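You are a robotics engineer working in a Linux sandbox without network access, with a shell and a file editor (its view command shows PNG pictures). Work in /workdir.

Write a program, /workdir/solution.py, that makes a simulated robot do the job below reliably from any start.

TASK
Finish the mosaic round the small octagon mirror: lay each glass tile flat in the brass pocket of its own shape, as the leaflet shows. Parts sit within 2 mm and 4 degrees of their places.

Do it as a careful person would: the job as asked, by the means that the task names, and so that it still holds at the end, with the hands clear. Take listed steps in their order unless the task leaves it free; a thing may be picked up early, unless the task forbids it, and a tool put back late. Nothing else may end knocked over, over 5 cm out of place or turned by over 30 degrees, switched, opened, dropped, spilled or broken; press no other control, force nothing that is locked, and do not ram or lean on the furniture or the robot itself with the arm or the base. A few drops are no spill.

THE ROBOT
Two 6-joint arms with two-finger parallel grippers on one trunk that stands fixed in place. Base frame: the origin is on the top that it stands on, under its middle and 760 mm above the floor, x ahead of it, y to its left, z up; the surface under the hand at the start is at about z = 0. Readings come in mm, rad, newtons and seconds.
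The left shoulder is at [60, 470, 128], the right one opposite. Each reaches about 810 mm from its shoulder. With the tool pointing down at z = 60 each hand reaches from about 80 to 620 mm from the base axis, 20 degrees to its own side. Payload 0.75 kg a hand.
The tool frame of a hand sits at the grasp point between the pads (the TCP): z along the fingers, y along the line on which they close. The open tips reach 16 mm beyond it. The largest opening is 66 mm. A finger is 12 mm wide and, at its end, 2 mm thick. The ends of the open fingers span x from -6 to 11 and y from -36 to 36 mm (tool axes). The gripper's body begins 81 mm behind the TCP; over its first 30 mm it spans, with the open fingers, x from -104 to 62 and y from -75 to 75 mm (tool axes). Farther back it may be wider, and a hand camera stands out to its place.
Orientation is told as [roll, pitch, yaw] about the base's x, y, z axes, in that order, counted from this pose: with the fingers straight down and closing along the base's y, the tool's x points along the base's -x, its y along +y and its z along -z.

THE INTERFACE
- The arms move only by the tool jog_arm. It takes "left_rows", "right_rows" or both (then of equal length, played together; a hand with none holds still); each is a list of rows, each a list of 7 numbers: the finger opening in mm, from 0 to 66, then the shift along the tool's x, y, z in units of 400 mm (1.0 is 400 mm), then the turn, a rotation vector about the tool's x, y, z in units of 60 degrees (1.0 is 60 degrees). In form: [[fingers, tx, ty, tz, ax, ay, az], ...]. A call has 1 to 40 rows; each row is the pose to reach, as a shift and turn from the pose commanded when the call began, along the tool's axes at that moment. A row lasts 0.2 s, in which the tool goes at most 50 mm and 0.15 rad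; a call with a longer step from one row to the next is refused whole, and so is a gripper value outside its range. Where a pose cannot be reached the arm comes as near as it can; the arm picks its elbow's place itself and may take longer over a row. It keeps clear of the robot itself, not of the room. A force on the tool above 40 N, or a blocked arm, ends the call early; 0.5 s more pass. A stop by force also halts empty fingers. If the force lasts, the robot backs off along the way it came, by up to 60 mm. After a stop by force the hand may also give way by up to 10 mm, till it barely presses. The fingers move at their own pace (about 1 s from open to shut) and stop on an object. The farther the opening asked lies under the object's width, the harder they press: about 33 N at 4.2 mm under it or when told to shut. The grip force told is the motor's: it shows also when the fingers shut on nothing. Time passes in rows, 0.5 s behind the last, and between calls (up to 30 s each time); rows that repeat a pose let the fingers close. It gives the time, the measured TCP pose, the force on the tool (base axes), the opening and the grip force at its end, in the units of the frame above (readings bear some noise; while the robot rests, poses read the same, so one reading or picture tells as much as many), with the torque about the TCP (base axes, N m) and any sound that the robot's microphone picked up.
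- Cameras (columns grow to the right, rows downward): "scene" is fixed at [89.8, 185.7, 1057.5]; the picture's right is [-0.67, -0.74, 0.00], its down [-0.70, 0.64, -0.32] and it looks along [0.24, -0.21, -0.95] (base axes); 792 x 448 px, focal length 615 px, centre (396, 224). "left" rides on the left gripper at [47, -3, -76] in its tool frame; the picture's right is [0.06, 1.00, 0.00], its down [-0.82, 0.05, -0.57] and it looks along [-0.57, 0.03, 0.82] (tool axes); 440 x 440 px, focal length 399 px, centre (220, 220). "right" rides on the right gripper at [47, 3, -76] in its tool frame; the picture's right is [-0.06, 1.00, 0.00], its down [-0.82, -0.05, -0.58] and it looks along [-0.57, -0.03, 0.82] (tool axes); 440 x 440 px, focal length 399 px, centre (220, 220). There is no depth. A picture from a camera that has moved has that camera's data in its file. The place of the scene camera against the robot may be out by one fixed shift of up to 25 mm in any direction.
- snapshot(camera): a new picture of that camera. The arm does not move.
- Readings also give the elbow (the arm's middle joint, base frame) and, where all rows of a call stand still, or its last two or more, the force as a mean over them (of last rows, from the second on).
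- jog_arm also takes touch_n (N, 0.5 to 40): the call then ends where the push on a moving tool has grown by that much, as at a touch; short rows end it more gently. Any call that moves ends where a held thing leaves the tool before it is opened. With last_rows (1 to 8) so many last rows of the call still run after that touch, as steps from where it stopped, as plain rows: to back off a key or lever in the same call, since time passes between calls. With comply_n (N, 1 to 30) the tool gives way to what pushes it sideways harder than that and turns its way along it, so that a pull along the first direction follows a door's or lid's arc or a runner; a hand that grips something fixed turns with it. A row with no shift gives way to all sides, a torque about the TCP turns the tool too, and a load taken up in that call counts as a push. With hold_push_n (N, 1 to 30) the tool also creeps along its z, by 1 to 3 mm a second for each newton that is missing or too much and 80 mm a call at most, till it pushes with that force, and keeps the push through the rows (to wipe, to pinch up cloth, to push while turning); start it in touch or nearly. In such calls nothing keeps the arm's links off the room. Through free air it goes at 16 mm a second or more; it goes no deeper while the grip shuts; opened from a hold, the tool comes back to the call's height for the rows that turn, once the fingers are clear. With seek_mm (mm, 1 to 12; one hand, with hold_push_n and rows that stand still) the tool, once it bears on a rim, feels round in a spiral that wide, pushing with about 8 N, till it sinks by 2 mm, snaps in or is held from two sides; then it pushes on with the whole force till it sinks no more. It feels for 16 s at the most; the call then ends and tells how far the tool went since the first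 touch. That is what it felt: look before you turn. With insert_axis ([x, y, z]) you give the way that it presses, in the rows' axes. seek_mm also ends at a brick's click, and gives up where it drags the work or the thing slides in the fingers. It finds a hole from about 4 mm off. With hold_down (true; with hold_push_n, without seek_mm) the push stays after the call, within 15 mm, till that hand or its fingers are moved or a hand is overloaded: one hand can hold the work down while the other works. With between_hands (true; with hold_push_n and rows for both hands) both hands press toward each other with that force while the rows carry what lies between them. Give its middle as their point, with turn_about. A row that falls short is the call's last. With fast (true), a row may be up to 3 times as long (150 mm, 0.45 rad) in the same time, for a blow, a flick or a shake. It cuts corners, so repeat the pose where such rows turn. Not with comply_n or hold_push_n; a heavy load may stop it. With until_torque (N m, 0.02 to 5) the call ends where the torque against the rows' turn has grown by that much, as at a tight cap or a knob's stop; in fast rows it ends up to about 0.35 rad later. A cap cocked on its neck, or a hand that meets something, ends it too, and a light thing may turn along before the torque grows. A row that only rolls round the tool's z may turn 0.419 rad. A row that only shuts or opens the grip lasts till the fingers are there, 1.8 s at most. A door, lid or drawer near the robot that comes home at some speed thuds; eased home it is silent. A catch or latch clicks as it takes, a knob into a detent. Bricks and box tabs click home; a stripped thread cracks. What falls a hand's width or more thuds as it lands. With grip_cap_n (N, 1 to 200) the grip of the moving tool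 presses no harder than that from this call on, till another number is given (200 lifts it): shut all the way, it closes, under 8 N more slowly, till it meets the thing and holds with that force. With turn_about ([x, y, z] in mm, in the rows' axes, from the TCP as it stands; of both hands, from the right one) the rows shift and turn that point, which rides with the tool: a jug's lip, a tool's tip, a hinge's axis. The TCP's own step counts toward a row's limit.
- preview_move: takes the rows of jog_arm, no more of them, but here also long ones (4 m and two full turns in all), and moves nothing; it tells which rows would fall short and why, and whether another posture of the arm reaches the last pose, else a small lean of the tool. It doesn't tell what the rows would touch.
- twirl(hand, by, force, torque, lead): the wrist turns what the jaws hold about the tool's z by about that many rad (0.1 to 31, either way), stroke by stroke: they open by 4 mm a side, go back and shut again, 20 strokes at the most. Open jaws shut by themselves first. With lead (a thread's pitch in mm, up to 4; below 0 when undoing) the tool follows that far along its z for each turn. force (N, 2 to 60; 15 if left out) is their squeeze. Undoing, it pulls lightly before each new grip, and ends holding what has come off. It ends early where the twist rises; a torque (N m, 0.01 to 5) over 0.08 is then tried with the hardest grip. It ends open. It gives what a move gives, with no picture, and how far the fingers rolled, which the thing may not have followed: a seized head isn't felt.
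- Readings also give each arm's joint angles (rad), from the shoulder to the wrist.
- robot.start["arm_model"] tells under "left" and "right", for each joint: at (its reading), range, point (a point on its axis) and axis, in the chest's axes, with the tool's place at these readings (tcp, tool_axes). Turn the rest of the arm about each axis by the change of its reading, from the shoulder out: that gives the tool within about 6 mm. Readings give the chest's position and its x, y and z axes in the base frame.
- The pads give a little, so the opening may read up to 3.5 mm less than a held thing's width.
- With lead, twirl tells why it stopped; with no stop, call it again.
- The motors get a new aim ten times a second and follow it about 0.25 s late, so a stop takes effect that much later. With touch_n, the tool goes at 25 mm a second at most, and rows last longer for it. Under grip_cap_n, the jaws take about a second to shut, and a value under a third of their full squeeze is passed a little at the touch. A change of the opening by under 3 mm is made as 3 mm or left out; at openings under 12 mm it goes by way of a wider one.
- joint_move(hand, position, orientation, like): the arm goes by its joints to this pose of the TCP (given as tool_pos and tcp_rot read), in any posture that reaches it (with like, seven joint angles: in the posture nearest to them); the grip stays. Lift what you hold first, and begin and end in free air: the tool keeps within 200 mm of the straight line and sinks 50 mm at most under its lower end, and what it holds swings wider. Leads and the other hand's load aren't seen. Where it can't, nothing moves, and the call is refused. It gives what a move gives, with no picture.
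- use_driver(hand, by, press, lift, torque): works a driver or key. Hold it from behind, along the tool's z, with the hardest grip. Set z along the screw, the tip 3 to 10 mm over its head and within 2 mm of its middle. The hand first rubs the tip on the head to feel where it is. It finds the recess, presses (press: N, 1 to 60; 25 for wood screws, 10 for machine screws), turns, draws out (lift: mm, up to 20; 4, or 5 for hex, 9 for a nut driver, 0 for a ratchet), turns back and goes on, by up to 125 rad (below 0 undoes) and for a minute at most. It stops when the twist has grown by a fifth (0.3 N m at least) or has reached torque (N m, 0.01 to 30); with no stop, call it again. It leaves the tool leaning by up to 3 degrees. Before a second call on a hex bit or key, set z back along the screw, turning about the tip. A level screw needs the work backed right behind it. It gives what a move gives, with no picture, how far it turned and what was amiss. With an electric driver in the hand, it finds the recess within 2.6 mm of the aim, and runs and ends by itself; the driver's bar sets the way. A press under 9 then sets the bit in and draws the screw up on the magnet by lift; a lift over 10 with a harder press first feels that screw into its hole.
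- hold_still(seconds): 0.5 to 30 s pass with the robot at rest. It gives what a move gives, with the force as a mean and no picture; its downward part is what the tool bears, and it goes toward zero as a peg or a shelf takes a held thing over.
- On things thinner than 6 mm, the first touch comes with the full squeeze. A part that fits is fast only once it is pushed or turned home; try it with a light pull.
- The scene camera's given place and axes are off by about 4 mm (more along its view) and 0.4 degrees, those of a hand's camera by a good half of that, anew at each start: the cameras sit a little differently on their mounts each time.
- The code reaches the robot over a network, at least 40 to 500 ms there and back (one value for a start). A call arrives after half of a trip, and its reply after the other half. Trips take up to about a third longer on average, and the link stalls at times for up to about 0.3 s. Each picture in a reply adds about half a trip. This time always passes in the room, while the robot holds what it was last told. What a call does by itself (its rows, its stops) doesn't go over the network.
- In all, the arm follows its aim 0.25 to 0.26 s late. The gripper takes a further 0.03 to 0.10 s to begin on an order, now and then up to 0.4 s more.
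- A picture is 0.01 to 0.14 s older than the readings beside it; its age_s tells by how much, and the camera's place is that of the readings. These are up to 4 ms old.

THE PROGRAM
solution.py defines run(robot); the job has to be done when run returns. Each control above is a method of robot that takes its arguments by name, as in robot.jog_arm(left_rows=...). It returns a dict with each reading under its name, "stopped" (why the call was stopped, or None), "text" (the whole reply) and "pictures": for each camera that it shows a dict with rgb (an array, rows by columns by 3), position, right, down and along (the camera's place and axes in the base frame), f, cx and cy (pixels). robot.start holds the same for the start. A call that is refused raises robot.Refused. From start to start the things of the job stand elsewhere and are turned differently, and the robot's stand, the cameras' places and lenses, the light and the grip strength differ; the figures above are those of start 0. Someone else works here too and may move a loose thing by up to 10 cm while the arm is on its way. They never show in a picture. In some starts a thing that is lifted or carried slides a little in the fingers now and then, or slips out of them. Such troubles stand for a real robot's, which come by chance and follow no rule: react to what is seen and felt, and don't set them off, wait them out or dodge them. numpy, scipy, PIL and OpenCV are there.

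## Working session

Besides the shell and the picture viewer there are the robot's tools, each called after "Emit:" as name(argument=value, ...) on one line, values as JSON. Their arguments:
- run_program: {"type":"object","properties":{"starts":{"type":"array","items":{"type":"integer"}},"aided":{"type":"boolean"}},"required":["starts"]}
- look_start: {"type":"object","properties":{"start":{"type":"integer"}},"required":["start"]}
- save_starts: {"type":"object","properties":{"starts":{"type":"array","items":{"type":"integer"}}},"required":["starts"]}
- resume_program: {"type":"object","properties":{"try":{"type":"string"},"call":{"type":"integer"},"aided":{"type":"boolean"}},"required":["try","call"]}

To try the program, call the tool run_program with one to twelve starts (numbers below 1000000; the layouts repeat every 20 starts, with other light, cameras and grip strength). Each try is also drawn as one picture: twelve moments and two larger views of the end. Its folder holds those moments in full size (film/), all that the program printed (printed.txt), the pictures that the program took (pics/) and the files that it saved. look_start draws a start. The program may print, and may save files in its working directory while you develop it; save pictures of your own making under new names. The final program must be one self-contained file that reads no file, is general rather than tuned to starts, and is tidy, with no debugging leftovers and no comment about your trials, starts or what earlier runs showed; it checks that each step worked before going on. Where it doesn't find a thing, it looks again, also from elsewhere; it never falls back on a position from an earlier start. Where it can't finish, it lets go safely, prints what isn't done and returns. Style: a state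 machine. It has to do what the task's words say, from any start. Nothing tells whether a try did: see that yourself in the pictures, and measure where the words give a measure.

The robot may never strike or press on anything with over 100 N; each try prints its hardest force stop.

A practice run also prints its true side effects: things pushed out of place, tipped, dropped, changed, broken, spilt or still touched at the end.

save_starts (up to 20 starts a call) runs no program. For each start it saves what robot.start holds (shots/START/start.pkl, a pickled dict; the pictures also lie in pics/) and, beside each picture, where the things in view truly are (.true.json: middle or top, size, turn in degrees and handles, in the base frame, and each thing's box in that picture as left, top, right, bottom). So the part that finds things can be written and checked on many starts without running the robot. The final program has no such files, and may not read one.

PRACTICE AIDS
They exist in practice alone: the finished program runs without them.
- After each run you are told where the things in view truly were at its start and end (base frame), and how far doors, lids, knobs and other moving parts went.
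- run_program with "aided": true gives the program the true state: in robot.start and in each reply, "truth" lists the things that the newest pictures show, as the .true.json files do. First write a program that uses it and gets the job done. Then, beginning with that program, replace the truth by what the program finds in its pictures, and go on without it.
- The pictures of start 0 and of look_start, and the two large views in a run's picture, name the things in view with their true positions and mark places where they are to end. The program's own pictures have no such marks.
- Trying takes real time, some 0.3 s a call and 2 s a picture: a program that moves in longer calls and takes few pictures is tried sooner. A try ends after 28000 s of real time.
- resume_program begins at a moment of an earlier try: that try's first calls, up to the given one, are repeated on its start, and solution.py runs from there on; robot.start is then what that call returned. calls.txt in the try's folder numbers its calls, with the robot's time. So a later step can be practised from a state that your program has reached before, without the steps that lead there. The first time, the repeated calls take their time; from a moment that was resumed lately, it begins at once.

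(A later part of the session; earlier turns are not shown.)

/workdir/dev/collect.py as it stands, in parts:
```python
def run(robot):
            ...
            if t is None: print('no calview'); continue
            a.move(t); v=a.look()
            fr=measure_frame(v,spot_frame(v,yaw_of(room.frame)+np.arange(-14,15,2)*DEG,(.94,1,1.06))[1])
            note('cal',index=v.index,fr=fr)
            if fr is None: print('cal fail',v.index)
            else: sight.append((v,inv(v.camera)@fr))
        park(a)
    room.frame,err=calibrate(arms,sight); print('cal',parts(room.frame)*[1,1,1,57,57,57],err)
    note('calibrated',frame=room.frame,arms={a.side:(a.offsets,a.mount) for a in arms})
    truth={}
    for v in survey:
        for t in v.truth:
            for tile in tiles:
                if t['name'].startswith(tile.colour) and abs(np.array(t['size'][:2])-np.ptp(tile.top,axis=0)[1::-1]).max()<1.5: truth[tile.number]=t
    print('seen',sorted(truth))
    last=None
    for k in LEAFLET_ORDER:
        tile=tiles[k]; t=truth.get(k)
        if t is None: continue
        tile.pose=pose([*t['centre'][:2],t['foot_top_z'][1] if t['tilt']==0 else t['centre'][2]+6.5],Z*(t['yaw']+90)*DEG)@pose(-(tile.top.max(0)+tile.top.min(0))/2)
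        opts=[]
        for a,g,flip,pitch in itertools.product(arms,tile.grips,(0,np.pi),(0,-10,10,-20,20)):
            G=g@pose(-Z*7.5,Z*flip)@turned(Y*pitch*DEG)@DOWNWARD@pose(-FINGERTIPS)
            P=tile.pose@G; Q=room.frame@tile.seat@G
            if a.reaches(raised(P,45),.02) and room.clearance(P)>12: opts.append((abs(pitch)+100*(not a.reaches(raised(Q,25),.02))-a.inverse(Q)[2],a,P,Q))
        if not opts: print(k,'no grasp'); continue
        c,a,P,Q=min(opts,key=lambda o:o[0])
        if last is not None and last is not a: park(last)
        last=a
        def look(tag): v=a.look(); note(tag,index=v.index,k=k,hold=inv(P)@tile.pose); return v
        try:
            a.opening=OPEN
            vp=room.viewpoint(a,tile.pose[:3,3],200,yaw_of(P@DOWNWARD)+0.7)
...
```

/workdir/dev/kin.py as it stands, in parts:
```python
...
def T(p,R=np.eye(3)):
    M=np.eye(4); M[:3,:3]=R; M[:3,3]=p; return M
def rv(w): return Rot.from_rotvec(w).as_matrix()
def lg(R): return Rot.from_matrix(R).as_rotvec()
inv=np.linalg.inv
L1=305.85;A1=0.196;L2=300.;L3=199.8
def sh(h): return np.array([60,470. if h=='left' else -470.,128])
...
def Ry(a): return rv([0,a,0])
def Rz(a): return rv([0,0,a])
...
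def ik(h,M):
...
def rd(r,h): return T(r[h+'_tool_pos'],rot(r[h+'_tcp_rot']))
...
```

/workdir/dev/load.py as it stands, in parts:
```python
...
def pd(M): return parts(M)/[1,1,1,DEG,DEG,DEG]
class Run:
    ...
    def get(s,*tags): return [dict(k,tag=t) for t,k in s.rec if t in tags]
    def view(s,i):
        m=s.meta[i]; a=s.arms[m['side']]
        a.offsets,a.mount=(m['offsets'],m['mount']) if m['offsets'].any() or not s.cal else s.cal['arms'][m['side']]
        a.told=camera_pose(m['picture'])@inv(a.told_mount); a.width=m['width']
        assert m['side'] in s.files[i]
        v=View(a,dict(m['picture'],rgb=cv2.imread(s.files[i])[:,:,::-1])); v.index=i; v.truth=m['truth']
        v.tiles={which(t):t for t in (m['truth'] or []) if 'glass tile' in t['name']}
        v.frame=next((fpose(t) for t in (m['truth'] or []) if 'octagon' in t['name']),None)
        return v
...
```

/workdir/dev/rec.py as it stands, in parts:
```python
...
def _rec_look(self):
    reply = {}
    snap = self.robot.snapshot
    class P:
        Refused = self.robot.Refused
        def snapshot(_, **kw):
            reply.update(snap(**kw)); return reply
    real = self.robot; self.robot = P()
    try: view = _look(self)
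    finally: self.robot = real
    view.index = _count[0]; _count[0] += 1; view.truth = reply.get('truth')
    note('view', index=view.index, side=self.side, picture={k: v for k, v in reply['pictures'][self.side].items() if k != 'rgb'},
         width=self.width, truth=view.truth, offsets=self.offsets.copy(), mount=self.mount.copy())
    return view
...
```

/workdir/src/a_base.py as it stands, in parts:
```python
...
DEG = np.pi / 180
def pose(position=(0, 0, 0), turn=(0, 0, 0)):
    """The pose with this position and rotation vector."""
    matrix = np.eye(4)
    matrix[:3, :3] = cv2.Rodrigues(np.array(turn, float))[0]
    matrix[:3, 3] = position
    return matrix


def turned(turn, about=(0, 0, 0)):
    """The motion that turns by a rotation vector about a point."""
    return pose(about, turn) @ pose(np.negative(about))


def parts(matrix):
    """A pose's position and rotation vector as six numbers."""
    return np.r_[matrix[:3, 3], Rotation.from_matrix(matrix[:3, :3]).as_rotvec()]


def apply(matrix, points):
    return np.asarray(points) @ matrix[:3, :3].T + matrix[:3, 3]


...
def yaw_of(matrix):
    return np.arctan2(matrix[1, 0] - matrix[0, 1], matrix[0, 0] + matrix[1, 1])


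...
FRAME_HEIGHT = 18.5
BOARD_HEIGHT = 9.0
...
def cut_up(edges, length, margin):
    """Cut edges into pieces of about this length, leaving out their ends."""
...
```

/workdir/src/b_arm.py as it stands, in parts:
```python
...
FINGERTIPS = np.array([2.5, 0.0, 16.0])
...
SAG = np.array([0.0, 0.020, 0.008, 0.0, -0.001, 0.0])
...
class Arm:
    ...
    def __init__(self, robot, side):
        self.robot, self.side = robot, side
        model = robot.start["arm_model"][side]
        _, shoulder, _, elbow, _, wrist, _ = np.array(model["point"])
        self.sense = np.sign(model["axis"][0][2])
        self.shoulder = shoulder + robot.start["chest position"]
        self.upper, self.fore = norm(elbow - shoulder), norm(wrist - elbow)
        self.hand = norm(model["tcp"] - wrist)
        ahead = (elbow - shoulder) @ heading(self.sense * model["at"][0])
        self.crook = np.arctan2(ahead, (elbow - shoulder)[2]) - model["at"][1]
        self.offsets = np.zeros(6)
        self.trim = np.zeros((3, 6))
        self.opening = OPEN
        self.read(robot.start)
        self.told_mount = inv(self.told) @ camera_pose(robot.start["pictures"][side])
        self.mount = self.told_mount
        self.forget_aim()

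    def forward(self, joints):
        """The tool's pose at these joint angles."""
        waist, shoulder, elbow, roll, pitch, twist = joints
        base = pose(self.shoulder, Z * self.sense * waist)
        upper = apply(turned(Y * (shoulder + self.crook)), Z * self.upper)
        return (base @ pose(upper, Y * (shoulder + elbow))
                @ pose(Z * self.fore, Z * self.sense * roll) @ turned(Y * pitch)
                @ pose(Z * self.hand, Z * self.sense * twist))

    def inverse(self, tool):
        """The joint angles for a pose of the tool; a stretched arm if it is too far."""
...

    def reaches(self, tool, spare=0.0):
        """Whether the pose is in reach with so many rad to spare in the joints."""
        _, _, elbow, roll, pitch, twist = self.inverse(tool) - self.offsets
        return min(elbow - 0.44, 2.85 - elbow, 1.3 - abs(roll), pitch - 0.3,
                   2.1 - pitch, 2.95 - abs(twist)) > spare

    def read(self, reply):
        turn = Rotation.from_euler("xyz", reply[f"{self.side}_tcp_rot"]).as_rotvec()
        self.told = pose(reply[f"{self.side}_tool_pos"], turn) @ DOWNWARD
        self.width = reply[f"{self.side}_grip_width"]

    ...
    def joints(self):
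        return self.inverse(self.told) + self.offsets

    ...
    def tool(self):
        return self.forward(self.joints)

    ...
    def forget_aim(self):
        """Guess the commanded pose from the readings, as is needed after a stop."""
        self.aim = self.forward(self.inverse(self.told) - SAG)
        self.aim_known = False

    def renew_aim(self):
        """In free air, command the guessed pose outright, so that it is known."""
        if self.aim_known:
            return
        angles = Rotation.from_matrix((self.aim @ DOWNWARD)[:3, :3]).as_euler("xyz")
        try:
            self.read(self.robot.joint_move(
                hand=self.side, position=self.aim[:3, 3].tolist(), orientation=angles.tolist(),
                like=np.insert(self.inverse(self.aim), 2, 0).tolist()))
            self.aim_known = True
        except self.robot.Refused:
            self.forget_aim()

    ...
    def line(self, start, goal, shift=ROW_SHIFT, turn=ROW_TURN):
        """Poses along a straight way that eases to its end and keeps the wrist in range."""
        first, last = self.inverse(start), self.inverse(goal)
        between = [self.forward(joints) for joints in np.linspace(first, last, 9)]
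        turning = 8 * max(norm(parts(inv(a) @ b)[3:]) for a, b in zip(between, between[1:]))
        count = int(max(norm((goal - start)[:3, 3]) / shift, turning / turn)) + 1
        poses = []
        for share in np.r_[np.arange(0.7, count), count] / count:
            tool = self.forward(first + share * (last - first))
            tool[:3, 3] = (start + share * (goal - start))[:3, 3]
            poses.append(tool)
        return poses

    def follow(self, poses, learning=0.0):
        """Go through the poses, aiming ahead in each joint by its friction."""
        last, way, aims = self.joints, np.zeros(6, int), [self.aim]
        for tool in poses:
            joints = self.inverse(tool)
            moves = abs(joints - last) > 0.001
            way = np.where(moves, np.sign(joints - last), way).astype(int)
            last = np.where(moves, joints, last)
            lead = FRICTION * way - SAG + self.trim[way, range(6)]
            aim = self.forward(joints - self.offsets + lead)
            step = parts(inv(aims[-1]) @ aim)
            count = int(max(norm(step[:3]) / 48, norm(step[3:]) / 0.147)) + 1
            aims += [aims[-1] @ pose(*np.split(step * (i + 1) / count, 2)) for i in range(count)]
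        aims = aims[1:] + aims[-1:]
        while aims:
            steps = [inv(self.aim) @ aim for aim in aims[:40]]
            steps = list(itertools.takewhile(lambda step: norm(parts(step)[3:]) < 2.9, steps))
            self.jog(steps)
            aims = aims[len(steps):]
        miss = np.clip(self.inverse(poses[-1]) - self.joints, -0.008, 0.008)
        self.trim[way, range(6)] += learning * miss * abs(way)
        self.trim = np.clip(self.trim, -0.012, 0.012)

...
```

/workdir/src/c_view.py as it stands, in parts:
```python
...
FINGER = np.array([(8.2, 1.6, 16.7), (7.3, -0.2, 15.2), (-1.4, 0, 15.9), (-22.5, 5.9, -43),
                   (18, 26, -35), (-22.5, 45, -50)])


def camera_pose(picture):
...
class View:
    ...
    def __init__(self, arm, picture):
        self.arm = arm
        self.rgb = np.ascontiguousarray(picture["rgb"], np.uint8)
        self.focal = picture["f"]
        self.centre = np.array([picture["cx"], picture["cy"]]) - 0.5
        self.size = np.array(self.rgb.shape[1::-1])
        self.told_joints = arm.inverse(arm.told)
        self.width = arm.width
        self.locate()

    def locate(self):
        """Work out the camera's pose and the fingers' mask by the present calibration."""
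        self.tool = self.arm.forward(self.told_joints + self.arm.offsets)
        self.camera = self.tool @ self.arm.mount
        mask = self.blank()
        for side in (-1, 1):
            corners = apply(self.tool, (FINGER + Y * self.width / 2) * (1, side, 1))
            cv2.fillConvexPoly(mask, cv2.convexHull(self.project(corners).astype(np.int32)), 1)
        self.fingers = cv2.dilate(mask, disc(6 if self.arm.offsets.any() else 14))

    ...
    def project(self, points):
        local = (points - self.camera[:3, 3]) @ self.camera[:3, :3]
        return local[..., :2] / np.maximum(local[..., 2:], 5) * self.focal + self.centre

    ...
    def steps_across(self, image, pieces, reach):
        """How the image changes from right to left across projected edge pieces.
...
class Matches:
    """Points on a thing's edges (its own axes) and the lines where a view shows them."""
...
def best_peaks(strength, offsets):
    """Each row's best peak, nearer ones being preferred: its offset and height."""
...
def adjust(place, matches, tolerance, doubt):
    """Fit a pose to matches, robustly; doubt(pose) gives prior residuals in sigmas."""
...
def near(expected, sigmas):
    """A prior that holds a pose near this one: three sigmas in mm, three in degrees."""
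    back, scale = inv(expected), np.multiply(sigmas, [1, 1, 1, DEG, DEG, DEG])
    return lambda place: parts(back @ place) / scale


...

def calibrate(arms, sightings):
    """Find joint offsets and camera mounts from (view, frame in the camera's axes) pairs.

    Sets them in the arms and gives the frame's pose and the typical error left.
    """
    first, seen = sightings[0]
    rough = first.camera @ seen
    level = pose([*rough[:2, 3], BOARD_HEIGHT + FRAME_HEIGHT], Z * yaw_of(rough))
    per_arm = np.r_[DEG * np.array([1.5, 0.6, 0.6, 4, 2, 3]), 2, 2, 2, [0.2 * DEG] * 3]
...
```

View /workdir/v/a.png

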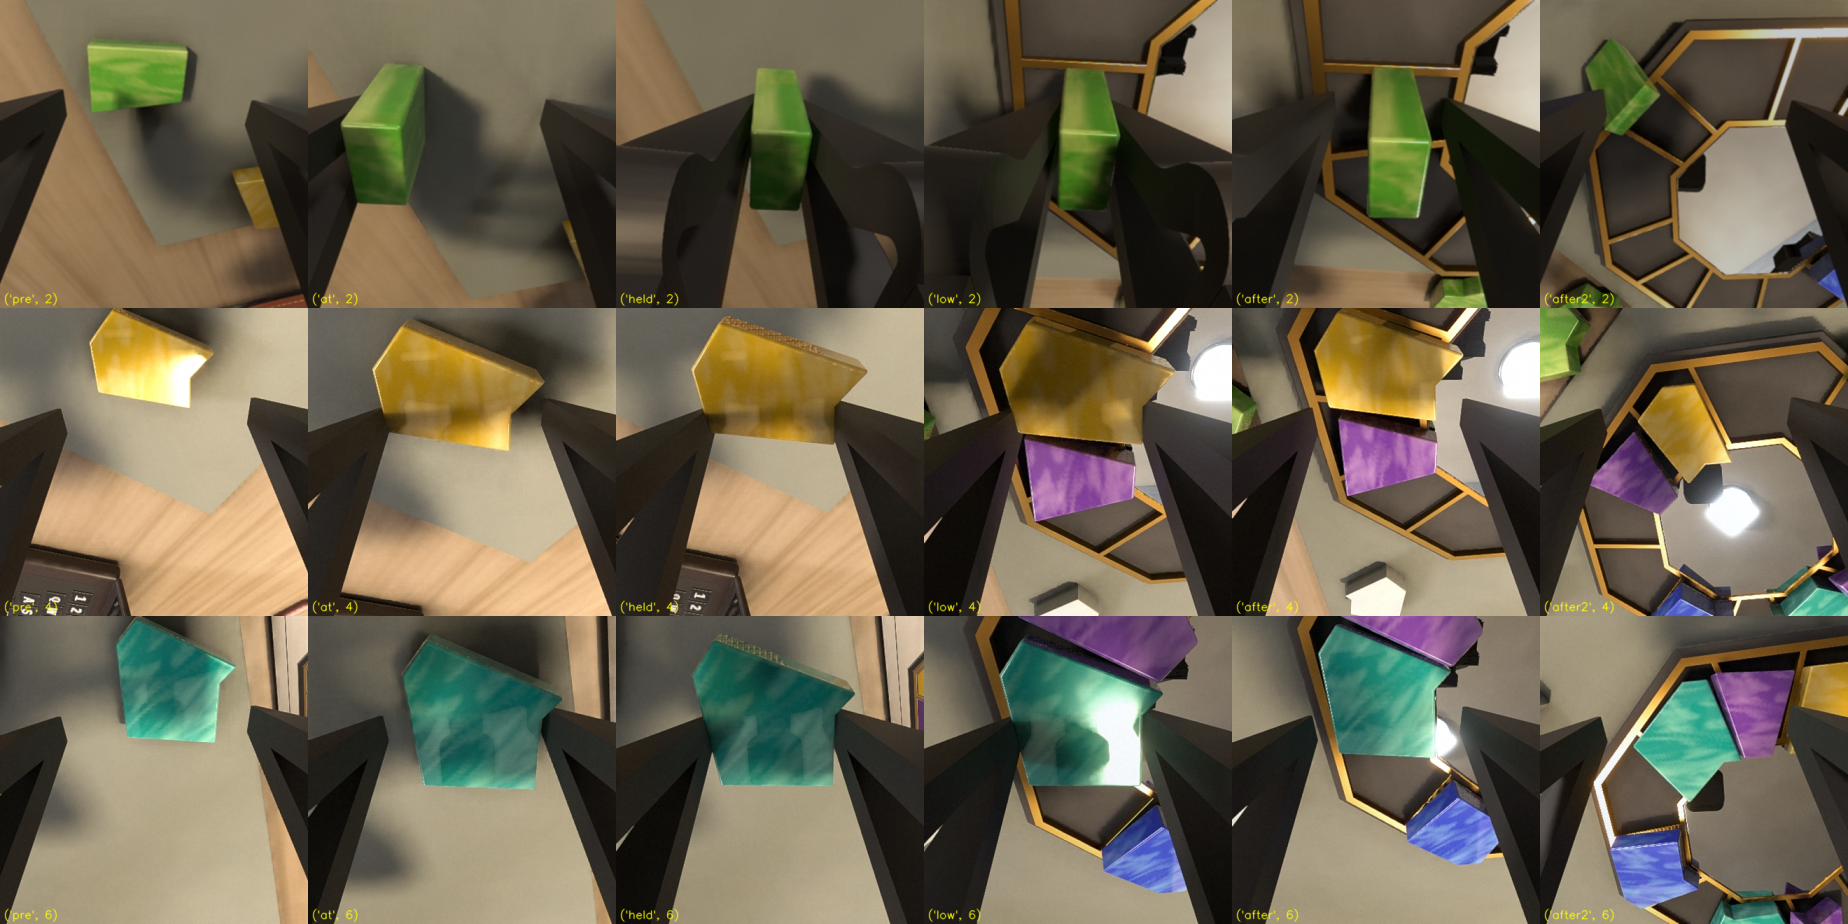

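```bash
cd /workdir/dev; cat > t11.py <<'E'
from mir import *
import kin
from scipy.optimize import least_squares
np.set_printoptions(precision=2,suppress=True,linewidth=220)
G,D=pickle.load(open('cal.pkl','rb'))
def fk2(h,q,dl):
    s=-1 if h=='left' else 1
    Ra=Rz(s*q[0]); p=Ra@Ry(q[1]+A1)@[0,0,L1+dl[0]]
    Rf=Ra@Ry(q[1]+q[2]); p=p+Rf@[0,0,L2+dl[1]]
    R=Rf@Rz(s*q[3])@Ry(q[4])@Rz(s*q[5])
    return T(p+R@[0,0,L3],R)
for s in range(3):
  for h in ('left','right'):
    A=[d for d in D if d['s']==s and d['h']==h]
    X=[inv(rd(d['r'],h))@d['Cr'] for d in A]; X0=T(np.mean([x[:3,3] for x in X],0),Rot.from_matrix([x[:3,:3] for x in X]).mean().as_matrix())
    cal=[d for d in A if d['tag']=='cal']
    for d in cal: d['q_']=ik(h,d['Cr']@inv(X0))
    def err(x,d):
        C=T([-330,0,-27.5])@T(sh(h)+x[12:15],rv(np.radians([x[15],x[16],0])))@fk2(h,d['q_']+np.radians(x[:6]),x[17:19])@X0@T(x[6:9],rv(np.radians(x[9:12])))
        Cm=d['C'].copy()
        E=Cm@inv(C); tp=(C@inv(X0))[:3,3]; tp[2]=0
        return np.r_[E[:3,:3]@tp+E[:3,3]-tp,np.degrees(lg(E[:3,:3]))]
    print(s,h)
    for nm,ex in (('base',[10]*3+[1e-3]*4),('links',[1e-3]*5+[5,5]),('all',[10]*3+[1,1,5,5])):
        pr=np.r_[[3]*6,[2]*3,[.3]*3,ex]
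        f=lambda x:np.r_[np.concatenate([err(x*pr,d)/[.3,.3,.3,.2,.2,.2] for d in cal]),x]
        R=least_squares(f,np.zeros(19)); x=R.x*pr
        print('  ',nm,'cost',R.cost.round(1),'off',x[:6],'cam',x[6:9],'base',x[12:17],'links',x[17:])
E
time python3 t11.py
```

```text
0 left
   base cost 48.2 off [-1.93 -0.09 -0.57  6.31 -1.18  1.29] cam [-1.53 -2.91 -2.53] base [-6.11  5.36  0.24 -0.    0.  ] links [-0. -0.]
   links cost 93.8 off [-1.63  0.03 -0.54  6.3  -1.35  1.57] cam [-1.78 -1.12 -6.31] base [-0.  0. -0. -0.  0.] links [-4.36 -4.71]
   all cost 22.2 off [-1.88  0.22 -0.58  6.07 -1.24  1.34] cam [-1.58 -2.65 -2.95] base [-5.88  4.66  0.23 -0.41  0.14] links [-0.44 -0.65]
0 right
   base cost 38.5 off [ 0.69  0.12 -0.24 -2.27  0.68  3.25] cam [ 1.5  -0.51 -5.01] base [ 2.12  2.31 -1.27 -0.   -0.  ] links [0. 0.]
   links cost 44.1 off [ 0.63  0.2  -0.28 -2.27  0.65  3.2 ] cam [ 1.51 -1.21 -3.66] base [ 0.  0. -0. -0. -0.] links [1.34 1.86]
   all cost 35.5 off [ 0.68 -0.14 -0.24 -2.18  0.72  3.24] cam [ 1.48 -0.69 -4.75] base [ 2.05  1.96 -1.49 -0.26  0.02] links [0.34 0.22]
1 left
   base cost 56.3 off [-0.89 -0.17 -0.2   2.85 -0.1  -2.01] cam [ 2.87  1.04 -1.84] base [-0.98  2.94 -0.51 -0.    0.  ] links [-0. -0.]
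   links cost 58.8 off [-0.96 -0.08 -0.17  2.85 -0.2  -2.08] cam [ 2.86  1.72 -3.37] base [-0.  0. -0. -0.  0.] links [-2.03 -1.73]
   all cost 22.6 off [-0.81 -0.33 -0.14  2.57 -0.19 -1.92] cam [ 2.75  1.21 -2.15] base [-0.46  2.17  0.06 -0.05  0.42] links [-0.8  -0.44]
1 right
   base cost 37.8 off [ 0.05 -0.12 -0.16  0.06 -0.01  1.  ] cam [-0.71  1.01  0.72] base [-0.43 -1.01 -1.37  0.    0.  ] links [ 0. -0.]
   links cost 39.4 off [ 0.04 -0.04 -0.07  0.06 -0.17  0.97] cam [-0.73  1.12  0.44] base [-0. -0. -0.  0.  0.] links [-0.83 -0.56]
   all cost 35.2 off [ 0.07 -0.32 -0.14 -0.03 -0.03  1.02] cam [-0.68  0.99  0.83] base [-0.3  -0.74 -1.23 -0.1   0.21] links [-0.06 -0.22]
2 left
   base cost 58.8 off [ 0.2  -0.01  0.5  -0.59  0.24 -1.51] cam [-0.21  1.2   0.39] base [ 2.68 -1.04  0.31  0.   -0.  ] links [-0.  0.]
   links cost 64.3 off [ 0.   -0.07  0.48 -0.58  0.32 -1.72] cam [-0.03  0.72  1.37] base [ 0. -0.  0.  0. -0.] links [1.25 1.5 ]
   all cost 26.0 off [ 0.14 -0.01  0.52 -0.31  0.2  -1.6 ] cam [-0.13  0.98  0.73] base [ 2.48 -0.65  1.32  0.23 -0.31] links [-0.08  0.49]
2 right
   base cost 72.5 off [-1.23 -0.09  0.12  3.89  1.97 -4.  ] cam [-0.85 -1.26  0.83] base [ 7.89 -3.36 -0.39 -0.   -0.  ] links [0. 0.]
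   links cost 126.3 off [-2.16 -0.09  0.15  3.86  2.04 -4.9 ] cam [-1.28 -1.5   1.51] base [ 0. -0.  0. -0. -0.] links [0.91 0.95]
   all cost 58.6 off [-1.27  0.57  0.05  4.11  2.03 -4.06] cam [-0.92 -1.14  0.43] base [ 7.49 -4.   -1.08  0.36 -0.6 ] links [0.25 0.46]
real	0m7.277s
user	0m7.384s
sys	0m0.038s
```

```bash
cd /workdir; python3 - <<'E'
s=open('src/c_view.py').read()
a=s.index('def calibrate(')
s=s[:a]+'''def mount_by_fingers(views):
    """The camera's place on the hand, from the fingers' outline in an arm's views."""
    view = views[0]
    image = -np.log(np.mean([other.rgb.mean(axis=2) for other in views], axis=0, dtype=np.float32) + 10)
    outline = FINGER_OUTLINE + Y * view.width / 2
    pieces = cut_up(np.concatenate([outline, outline[:, ::-1] * (1, -1, 1)]), 3.0, 1.0)
    tool = view.tool
    for reach in (20, 14, 8, 4, 3):
        shown = pieces[(view.project(apply(tool, pieces)) // view.size == 0).all(axis=(1, 2))]
        middles, normals, offsets, steps = view.steps_across(image, apply(tool, shown), reach)
        offset, height = best_peaks(np.maximum(steps, 0), offsets)
        matches = Matches(view, shown.mean(axis=1), middles + normals * offset[:, None], normals,
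                          np.clip(5 * height, 0, 1))
        tool = adjust(tool, [matches], reach / 2, near(view.tool, (3, 3, 3, 0.05, 0.05, 0.05)))
    return inv(tool) @ view.camera


def calibrate(arms, sightings):
    """Find each arm's joint offsets, camera mount and footing from views of the frame.

    A sighting is a view and the frame's pose in that camera's axes. Gives the frame's
    pose and the typical error that is left.
    """
    first, seen = sightings[0]
    rough = first.camera @ seen
    level = pose([*rough[:2, 3], BOARD_HEIGHT + FRAME_HEIGHT], Z * yaw_of(rough))
    tips = [apply(inv(mount_by_fingers([view for view, _ in sightings if view.arm is arm])), FINGERTIPS)
            for arm in arms]
    per_arm = np.r_[DEG * np.array([1.5, 0.5, 0.5, 4, 2, 3]),
                    2, 2, 2, [0.2 * DEG] * 3, 4, 4, 1, 0.4 * DEG, 0.4 * DEG, 0]
    sigmas = np.r_[50, 50, 0.3, 10 * DEG, np.tile(per_arm, len(arms))]
    noise = np.array([0.25, 0.25, 0.4, 0.15 * DEG, 0.15 * DEG, 0.1 * DEG])

    def unpack(unknowns):
        values = unknowns * sigmas
        for arm, own in zip(arms, np.split(values[4:], len(arms))):
            arm.offsets = own[:6]
            arm.mount = arm.told_mount @ pose(own[6:9], own[9:12])
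            arm.footing = pose(own[12:15]) @ turned(own[15:], arm.shoulder)
        return level @ pose(values[:3], Z * values[3])

    def errors(unknowns):
        back = inv(unpack(unknowns))
        return np.array([parts(back @ view.arm.true_pose(view.joints) @ view.arm.mount @ frame)
                         for view, frame in sightings])

    def residuals(unknowns):
        misses = (errors(unknowns) / noise).ravel()
        at_tips = [(apply(inv(arm.mount), FINGERTIPS) - tip) / 0.4 for arm, tip in zip(arms, tips)]
        misses = np.concatenate([misses, *at_tips])
        return np.r_[misses / (1 + (misses / 3) ** 2) ** 0.25, unknowns]

    best = least_squares(residuals, np.zeros(len(sigmas)), max_nfev=40).x
    return unpack(best), np.median(norm(errors(best)[:, :3], axis=1))


'''
s=s.replace('''                   (18, 26, -35), (-22.5, 45, -50)])
''','''                   (18, 26, -35), (-22.5, 45, -50)])
FINGER_OUTLINE = FINGER[[[4, 0], [1, 2], [2, 3]]]
''')
s=s.replace("self.told_joints = arm.inverse(arm.told)","self.joints = arm.joints").replace("self.arm.forward(self.told_joints + self.arm.offsets)","self.arm.true_pose(self.joints)")
open('src/c_view.py','w').write(s)

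s=open('src/b_arm.py').read()
s=s.replace('''        self.offsets = np.zeros(6)
''','''        self.offsets = np.zeros(6)
        self.footing = np.eye(4)
''')
s=s.replace('''        """The tool's pose at these joint angles."""''','''        """The tool's pose at these joint angles, as the robot itself reckons it."""''')
s=s.replace('''    def reaches(self''','''    def true_pose(self, joints):
        return self.footing @ self.forward(joints + self.offsets)

    def joints_for(self, tool):
        return self.inverse(inv(self.footing) @ tool) - self.offsets

    def reaches(self''')
s=s.replace("twist = self.inverse(tool) - self.offsets","twist = self.joints_for(tool)")
s=s.replace("return self.inverse(self.told) + self.offsets","return self.inverse(self.told)").replace("return self.forward(self.joints)","return self.true_pose(self.joints)")
s=s.replace('''        """Guess the commanded pose from the readings, as is needed after a stop."""
        self.aim = self.forward(self.inverse(self.told) - SAG)''','''        """Take the measured pose for the commanded one, as the robot does at a stop."""
        self.aim = self.told''')
s=s.replace('''        """In free air, command the guessed pose outright, so that it is known."""
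        if self.aim_known:
            return
''','''        """In free air, command the present pose outright, so that the aim is known."""
        if self.aim_known:
            return
        self.aim = self.forward(self.joints - SAG)
''')
s=s.replace('''        first, last = self.inverse(start), self.inverse(goal)''','''        first, last = self.joints_for(start), self.joints_for(goal)''').replace("tool = self.forward(first + share","tool = self.true_pose(first + share")
s=s.replace("            joints = self.inverse(tool)\n","            joints = self.joints_for(tool)\n").replace("joints - self.offsets + lead","joints + lead").replace("self.inverse(poses[-1])","self.joints_for(poses[-1])")
open('src/b_arm.py','w').write(s)
s=open('src/e_room.py').read().replace('arm.inverse(','arm.joints_for('); open('src/e_room.py','w').write(s)
s=open('dev/rec.py').read().replace('self.inverse(','self.joints_for(').replace("mount=self.mount.copy())","mount=self.mount.copy(), footing=self.footing.copy())"); open('dev/rec.py','w').write(s)
s=open('dev/collect.py').read().replace('a.inverse(','a.joints_for(').replace("(a.offsets,a.mount)","(a.offsets,a.mount,a.footing)")
s=s.replace("        opts=[]\n","        tile.pose=gauge@tile.pose\n        opts=[]\n").replace("    truth={}\n","""    truth={}
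    t=next(t for t in sight[0][0].truth if 'octagon' in t['name']); gauge=room.frame@inv(pose([*t['centre'][:2],27.5],Z*(t['yaw']+90)*DEG)@pose([-8,0,0]))
""")
open('dev/collect.py','w').write(s)
s=open('dev/load.py').read().replace("a.offsets,a.mount=(m['offsets'],m['mount']) if m['offsets'].any() or not s.cal else s.cal['arms'][m['side']]","a.offsets,a.mount,a.footing=(*s.cal['arms'][m['side']],np.eye(4))[:3] if s.cal else (np.zeros(6),a.told_mount,np.eye(4))"); open('dev/load.py','w').write(s)
E
cd dev; cat > t12.py <<'E'
from load import *
import time
for n in sys.argv[1:]:
    r=Run(n); r.cal=None; sight=[]
    for c in r.get('cal'):
        v=r.view(c['index'])
        if c['fr'] is not None: sight.append((v,inv(v.camera)@c['fr']))
    for h,a in r.arms.items(): print('fingers',apply(inv(mount_by_fingers([v for v,_ in sight if v.arm is a])),FINGERTIPS)-apply(inv(a.told_mount),FINGERTIPS))
    t=time.time(); fr,e=calibrate(list(r.arms.values()),sight); print(pd(fr),e,time.time()-t)
    for h,a in r.arms.items(): print(h,a.offsets/DEG,apply(inv(a.mount),FINGERTIPS)-apply(inv(a.told_mount),FINGERTIPS),apply(a.footing,a.shoulder)-a.shoulder,pd(a.footing)[3:])
E
python3 t12.py 004_start20 004_start21; cd ..; cat src/a_base.py src/b_arm.py src/c_view.py src/e_room.py dev/collect.py dev/rec.py > solution.py
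```

```text
fingers [0.63 0.47 0.47]
fingers [1.43 0.63 0.43]
[333.26  -6.23  27.52   0.     0.    -0.57] 0.3111633707135166 0.9941854476928711
left [-1.46  0.27 -0.46  6.   -1.24  1.23] [1.14 0.62 0.17] [0.68 1.62 0.33] [-0.54  0.16  0.  ]
right [ 0.06  0.16 -0.11 -2.33  0.6   2.91] [ 0.74  0.64 -0.21] [-0.62 -1.52 -0.54] [0.01 0.02 0.  ]
fingers [ 1.59 -0.01  3.33]
fingers [ 2.29 -1.01 -2.79]
[330.02  -1.33  27.49   0.     0.    -0.03] 0.25677954317285206 0.7402782440185547
left [-0.66 -0.11 -0.04  2.63 -0.13 -1.84] [ 1.53 -0.47  3.09] [0.25 1.32 0.53] [-0.23  0.31  0.  ]
right [-0.06 -0.04 -0.12 -0.01 -0.05  0.52] [ 2.03 -0.02 -2.74] [-0.23 -1.3  -0.46] [0.23 0.25 0.  ]
```

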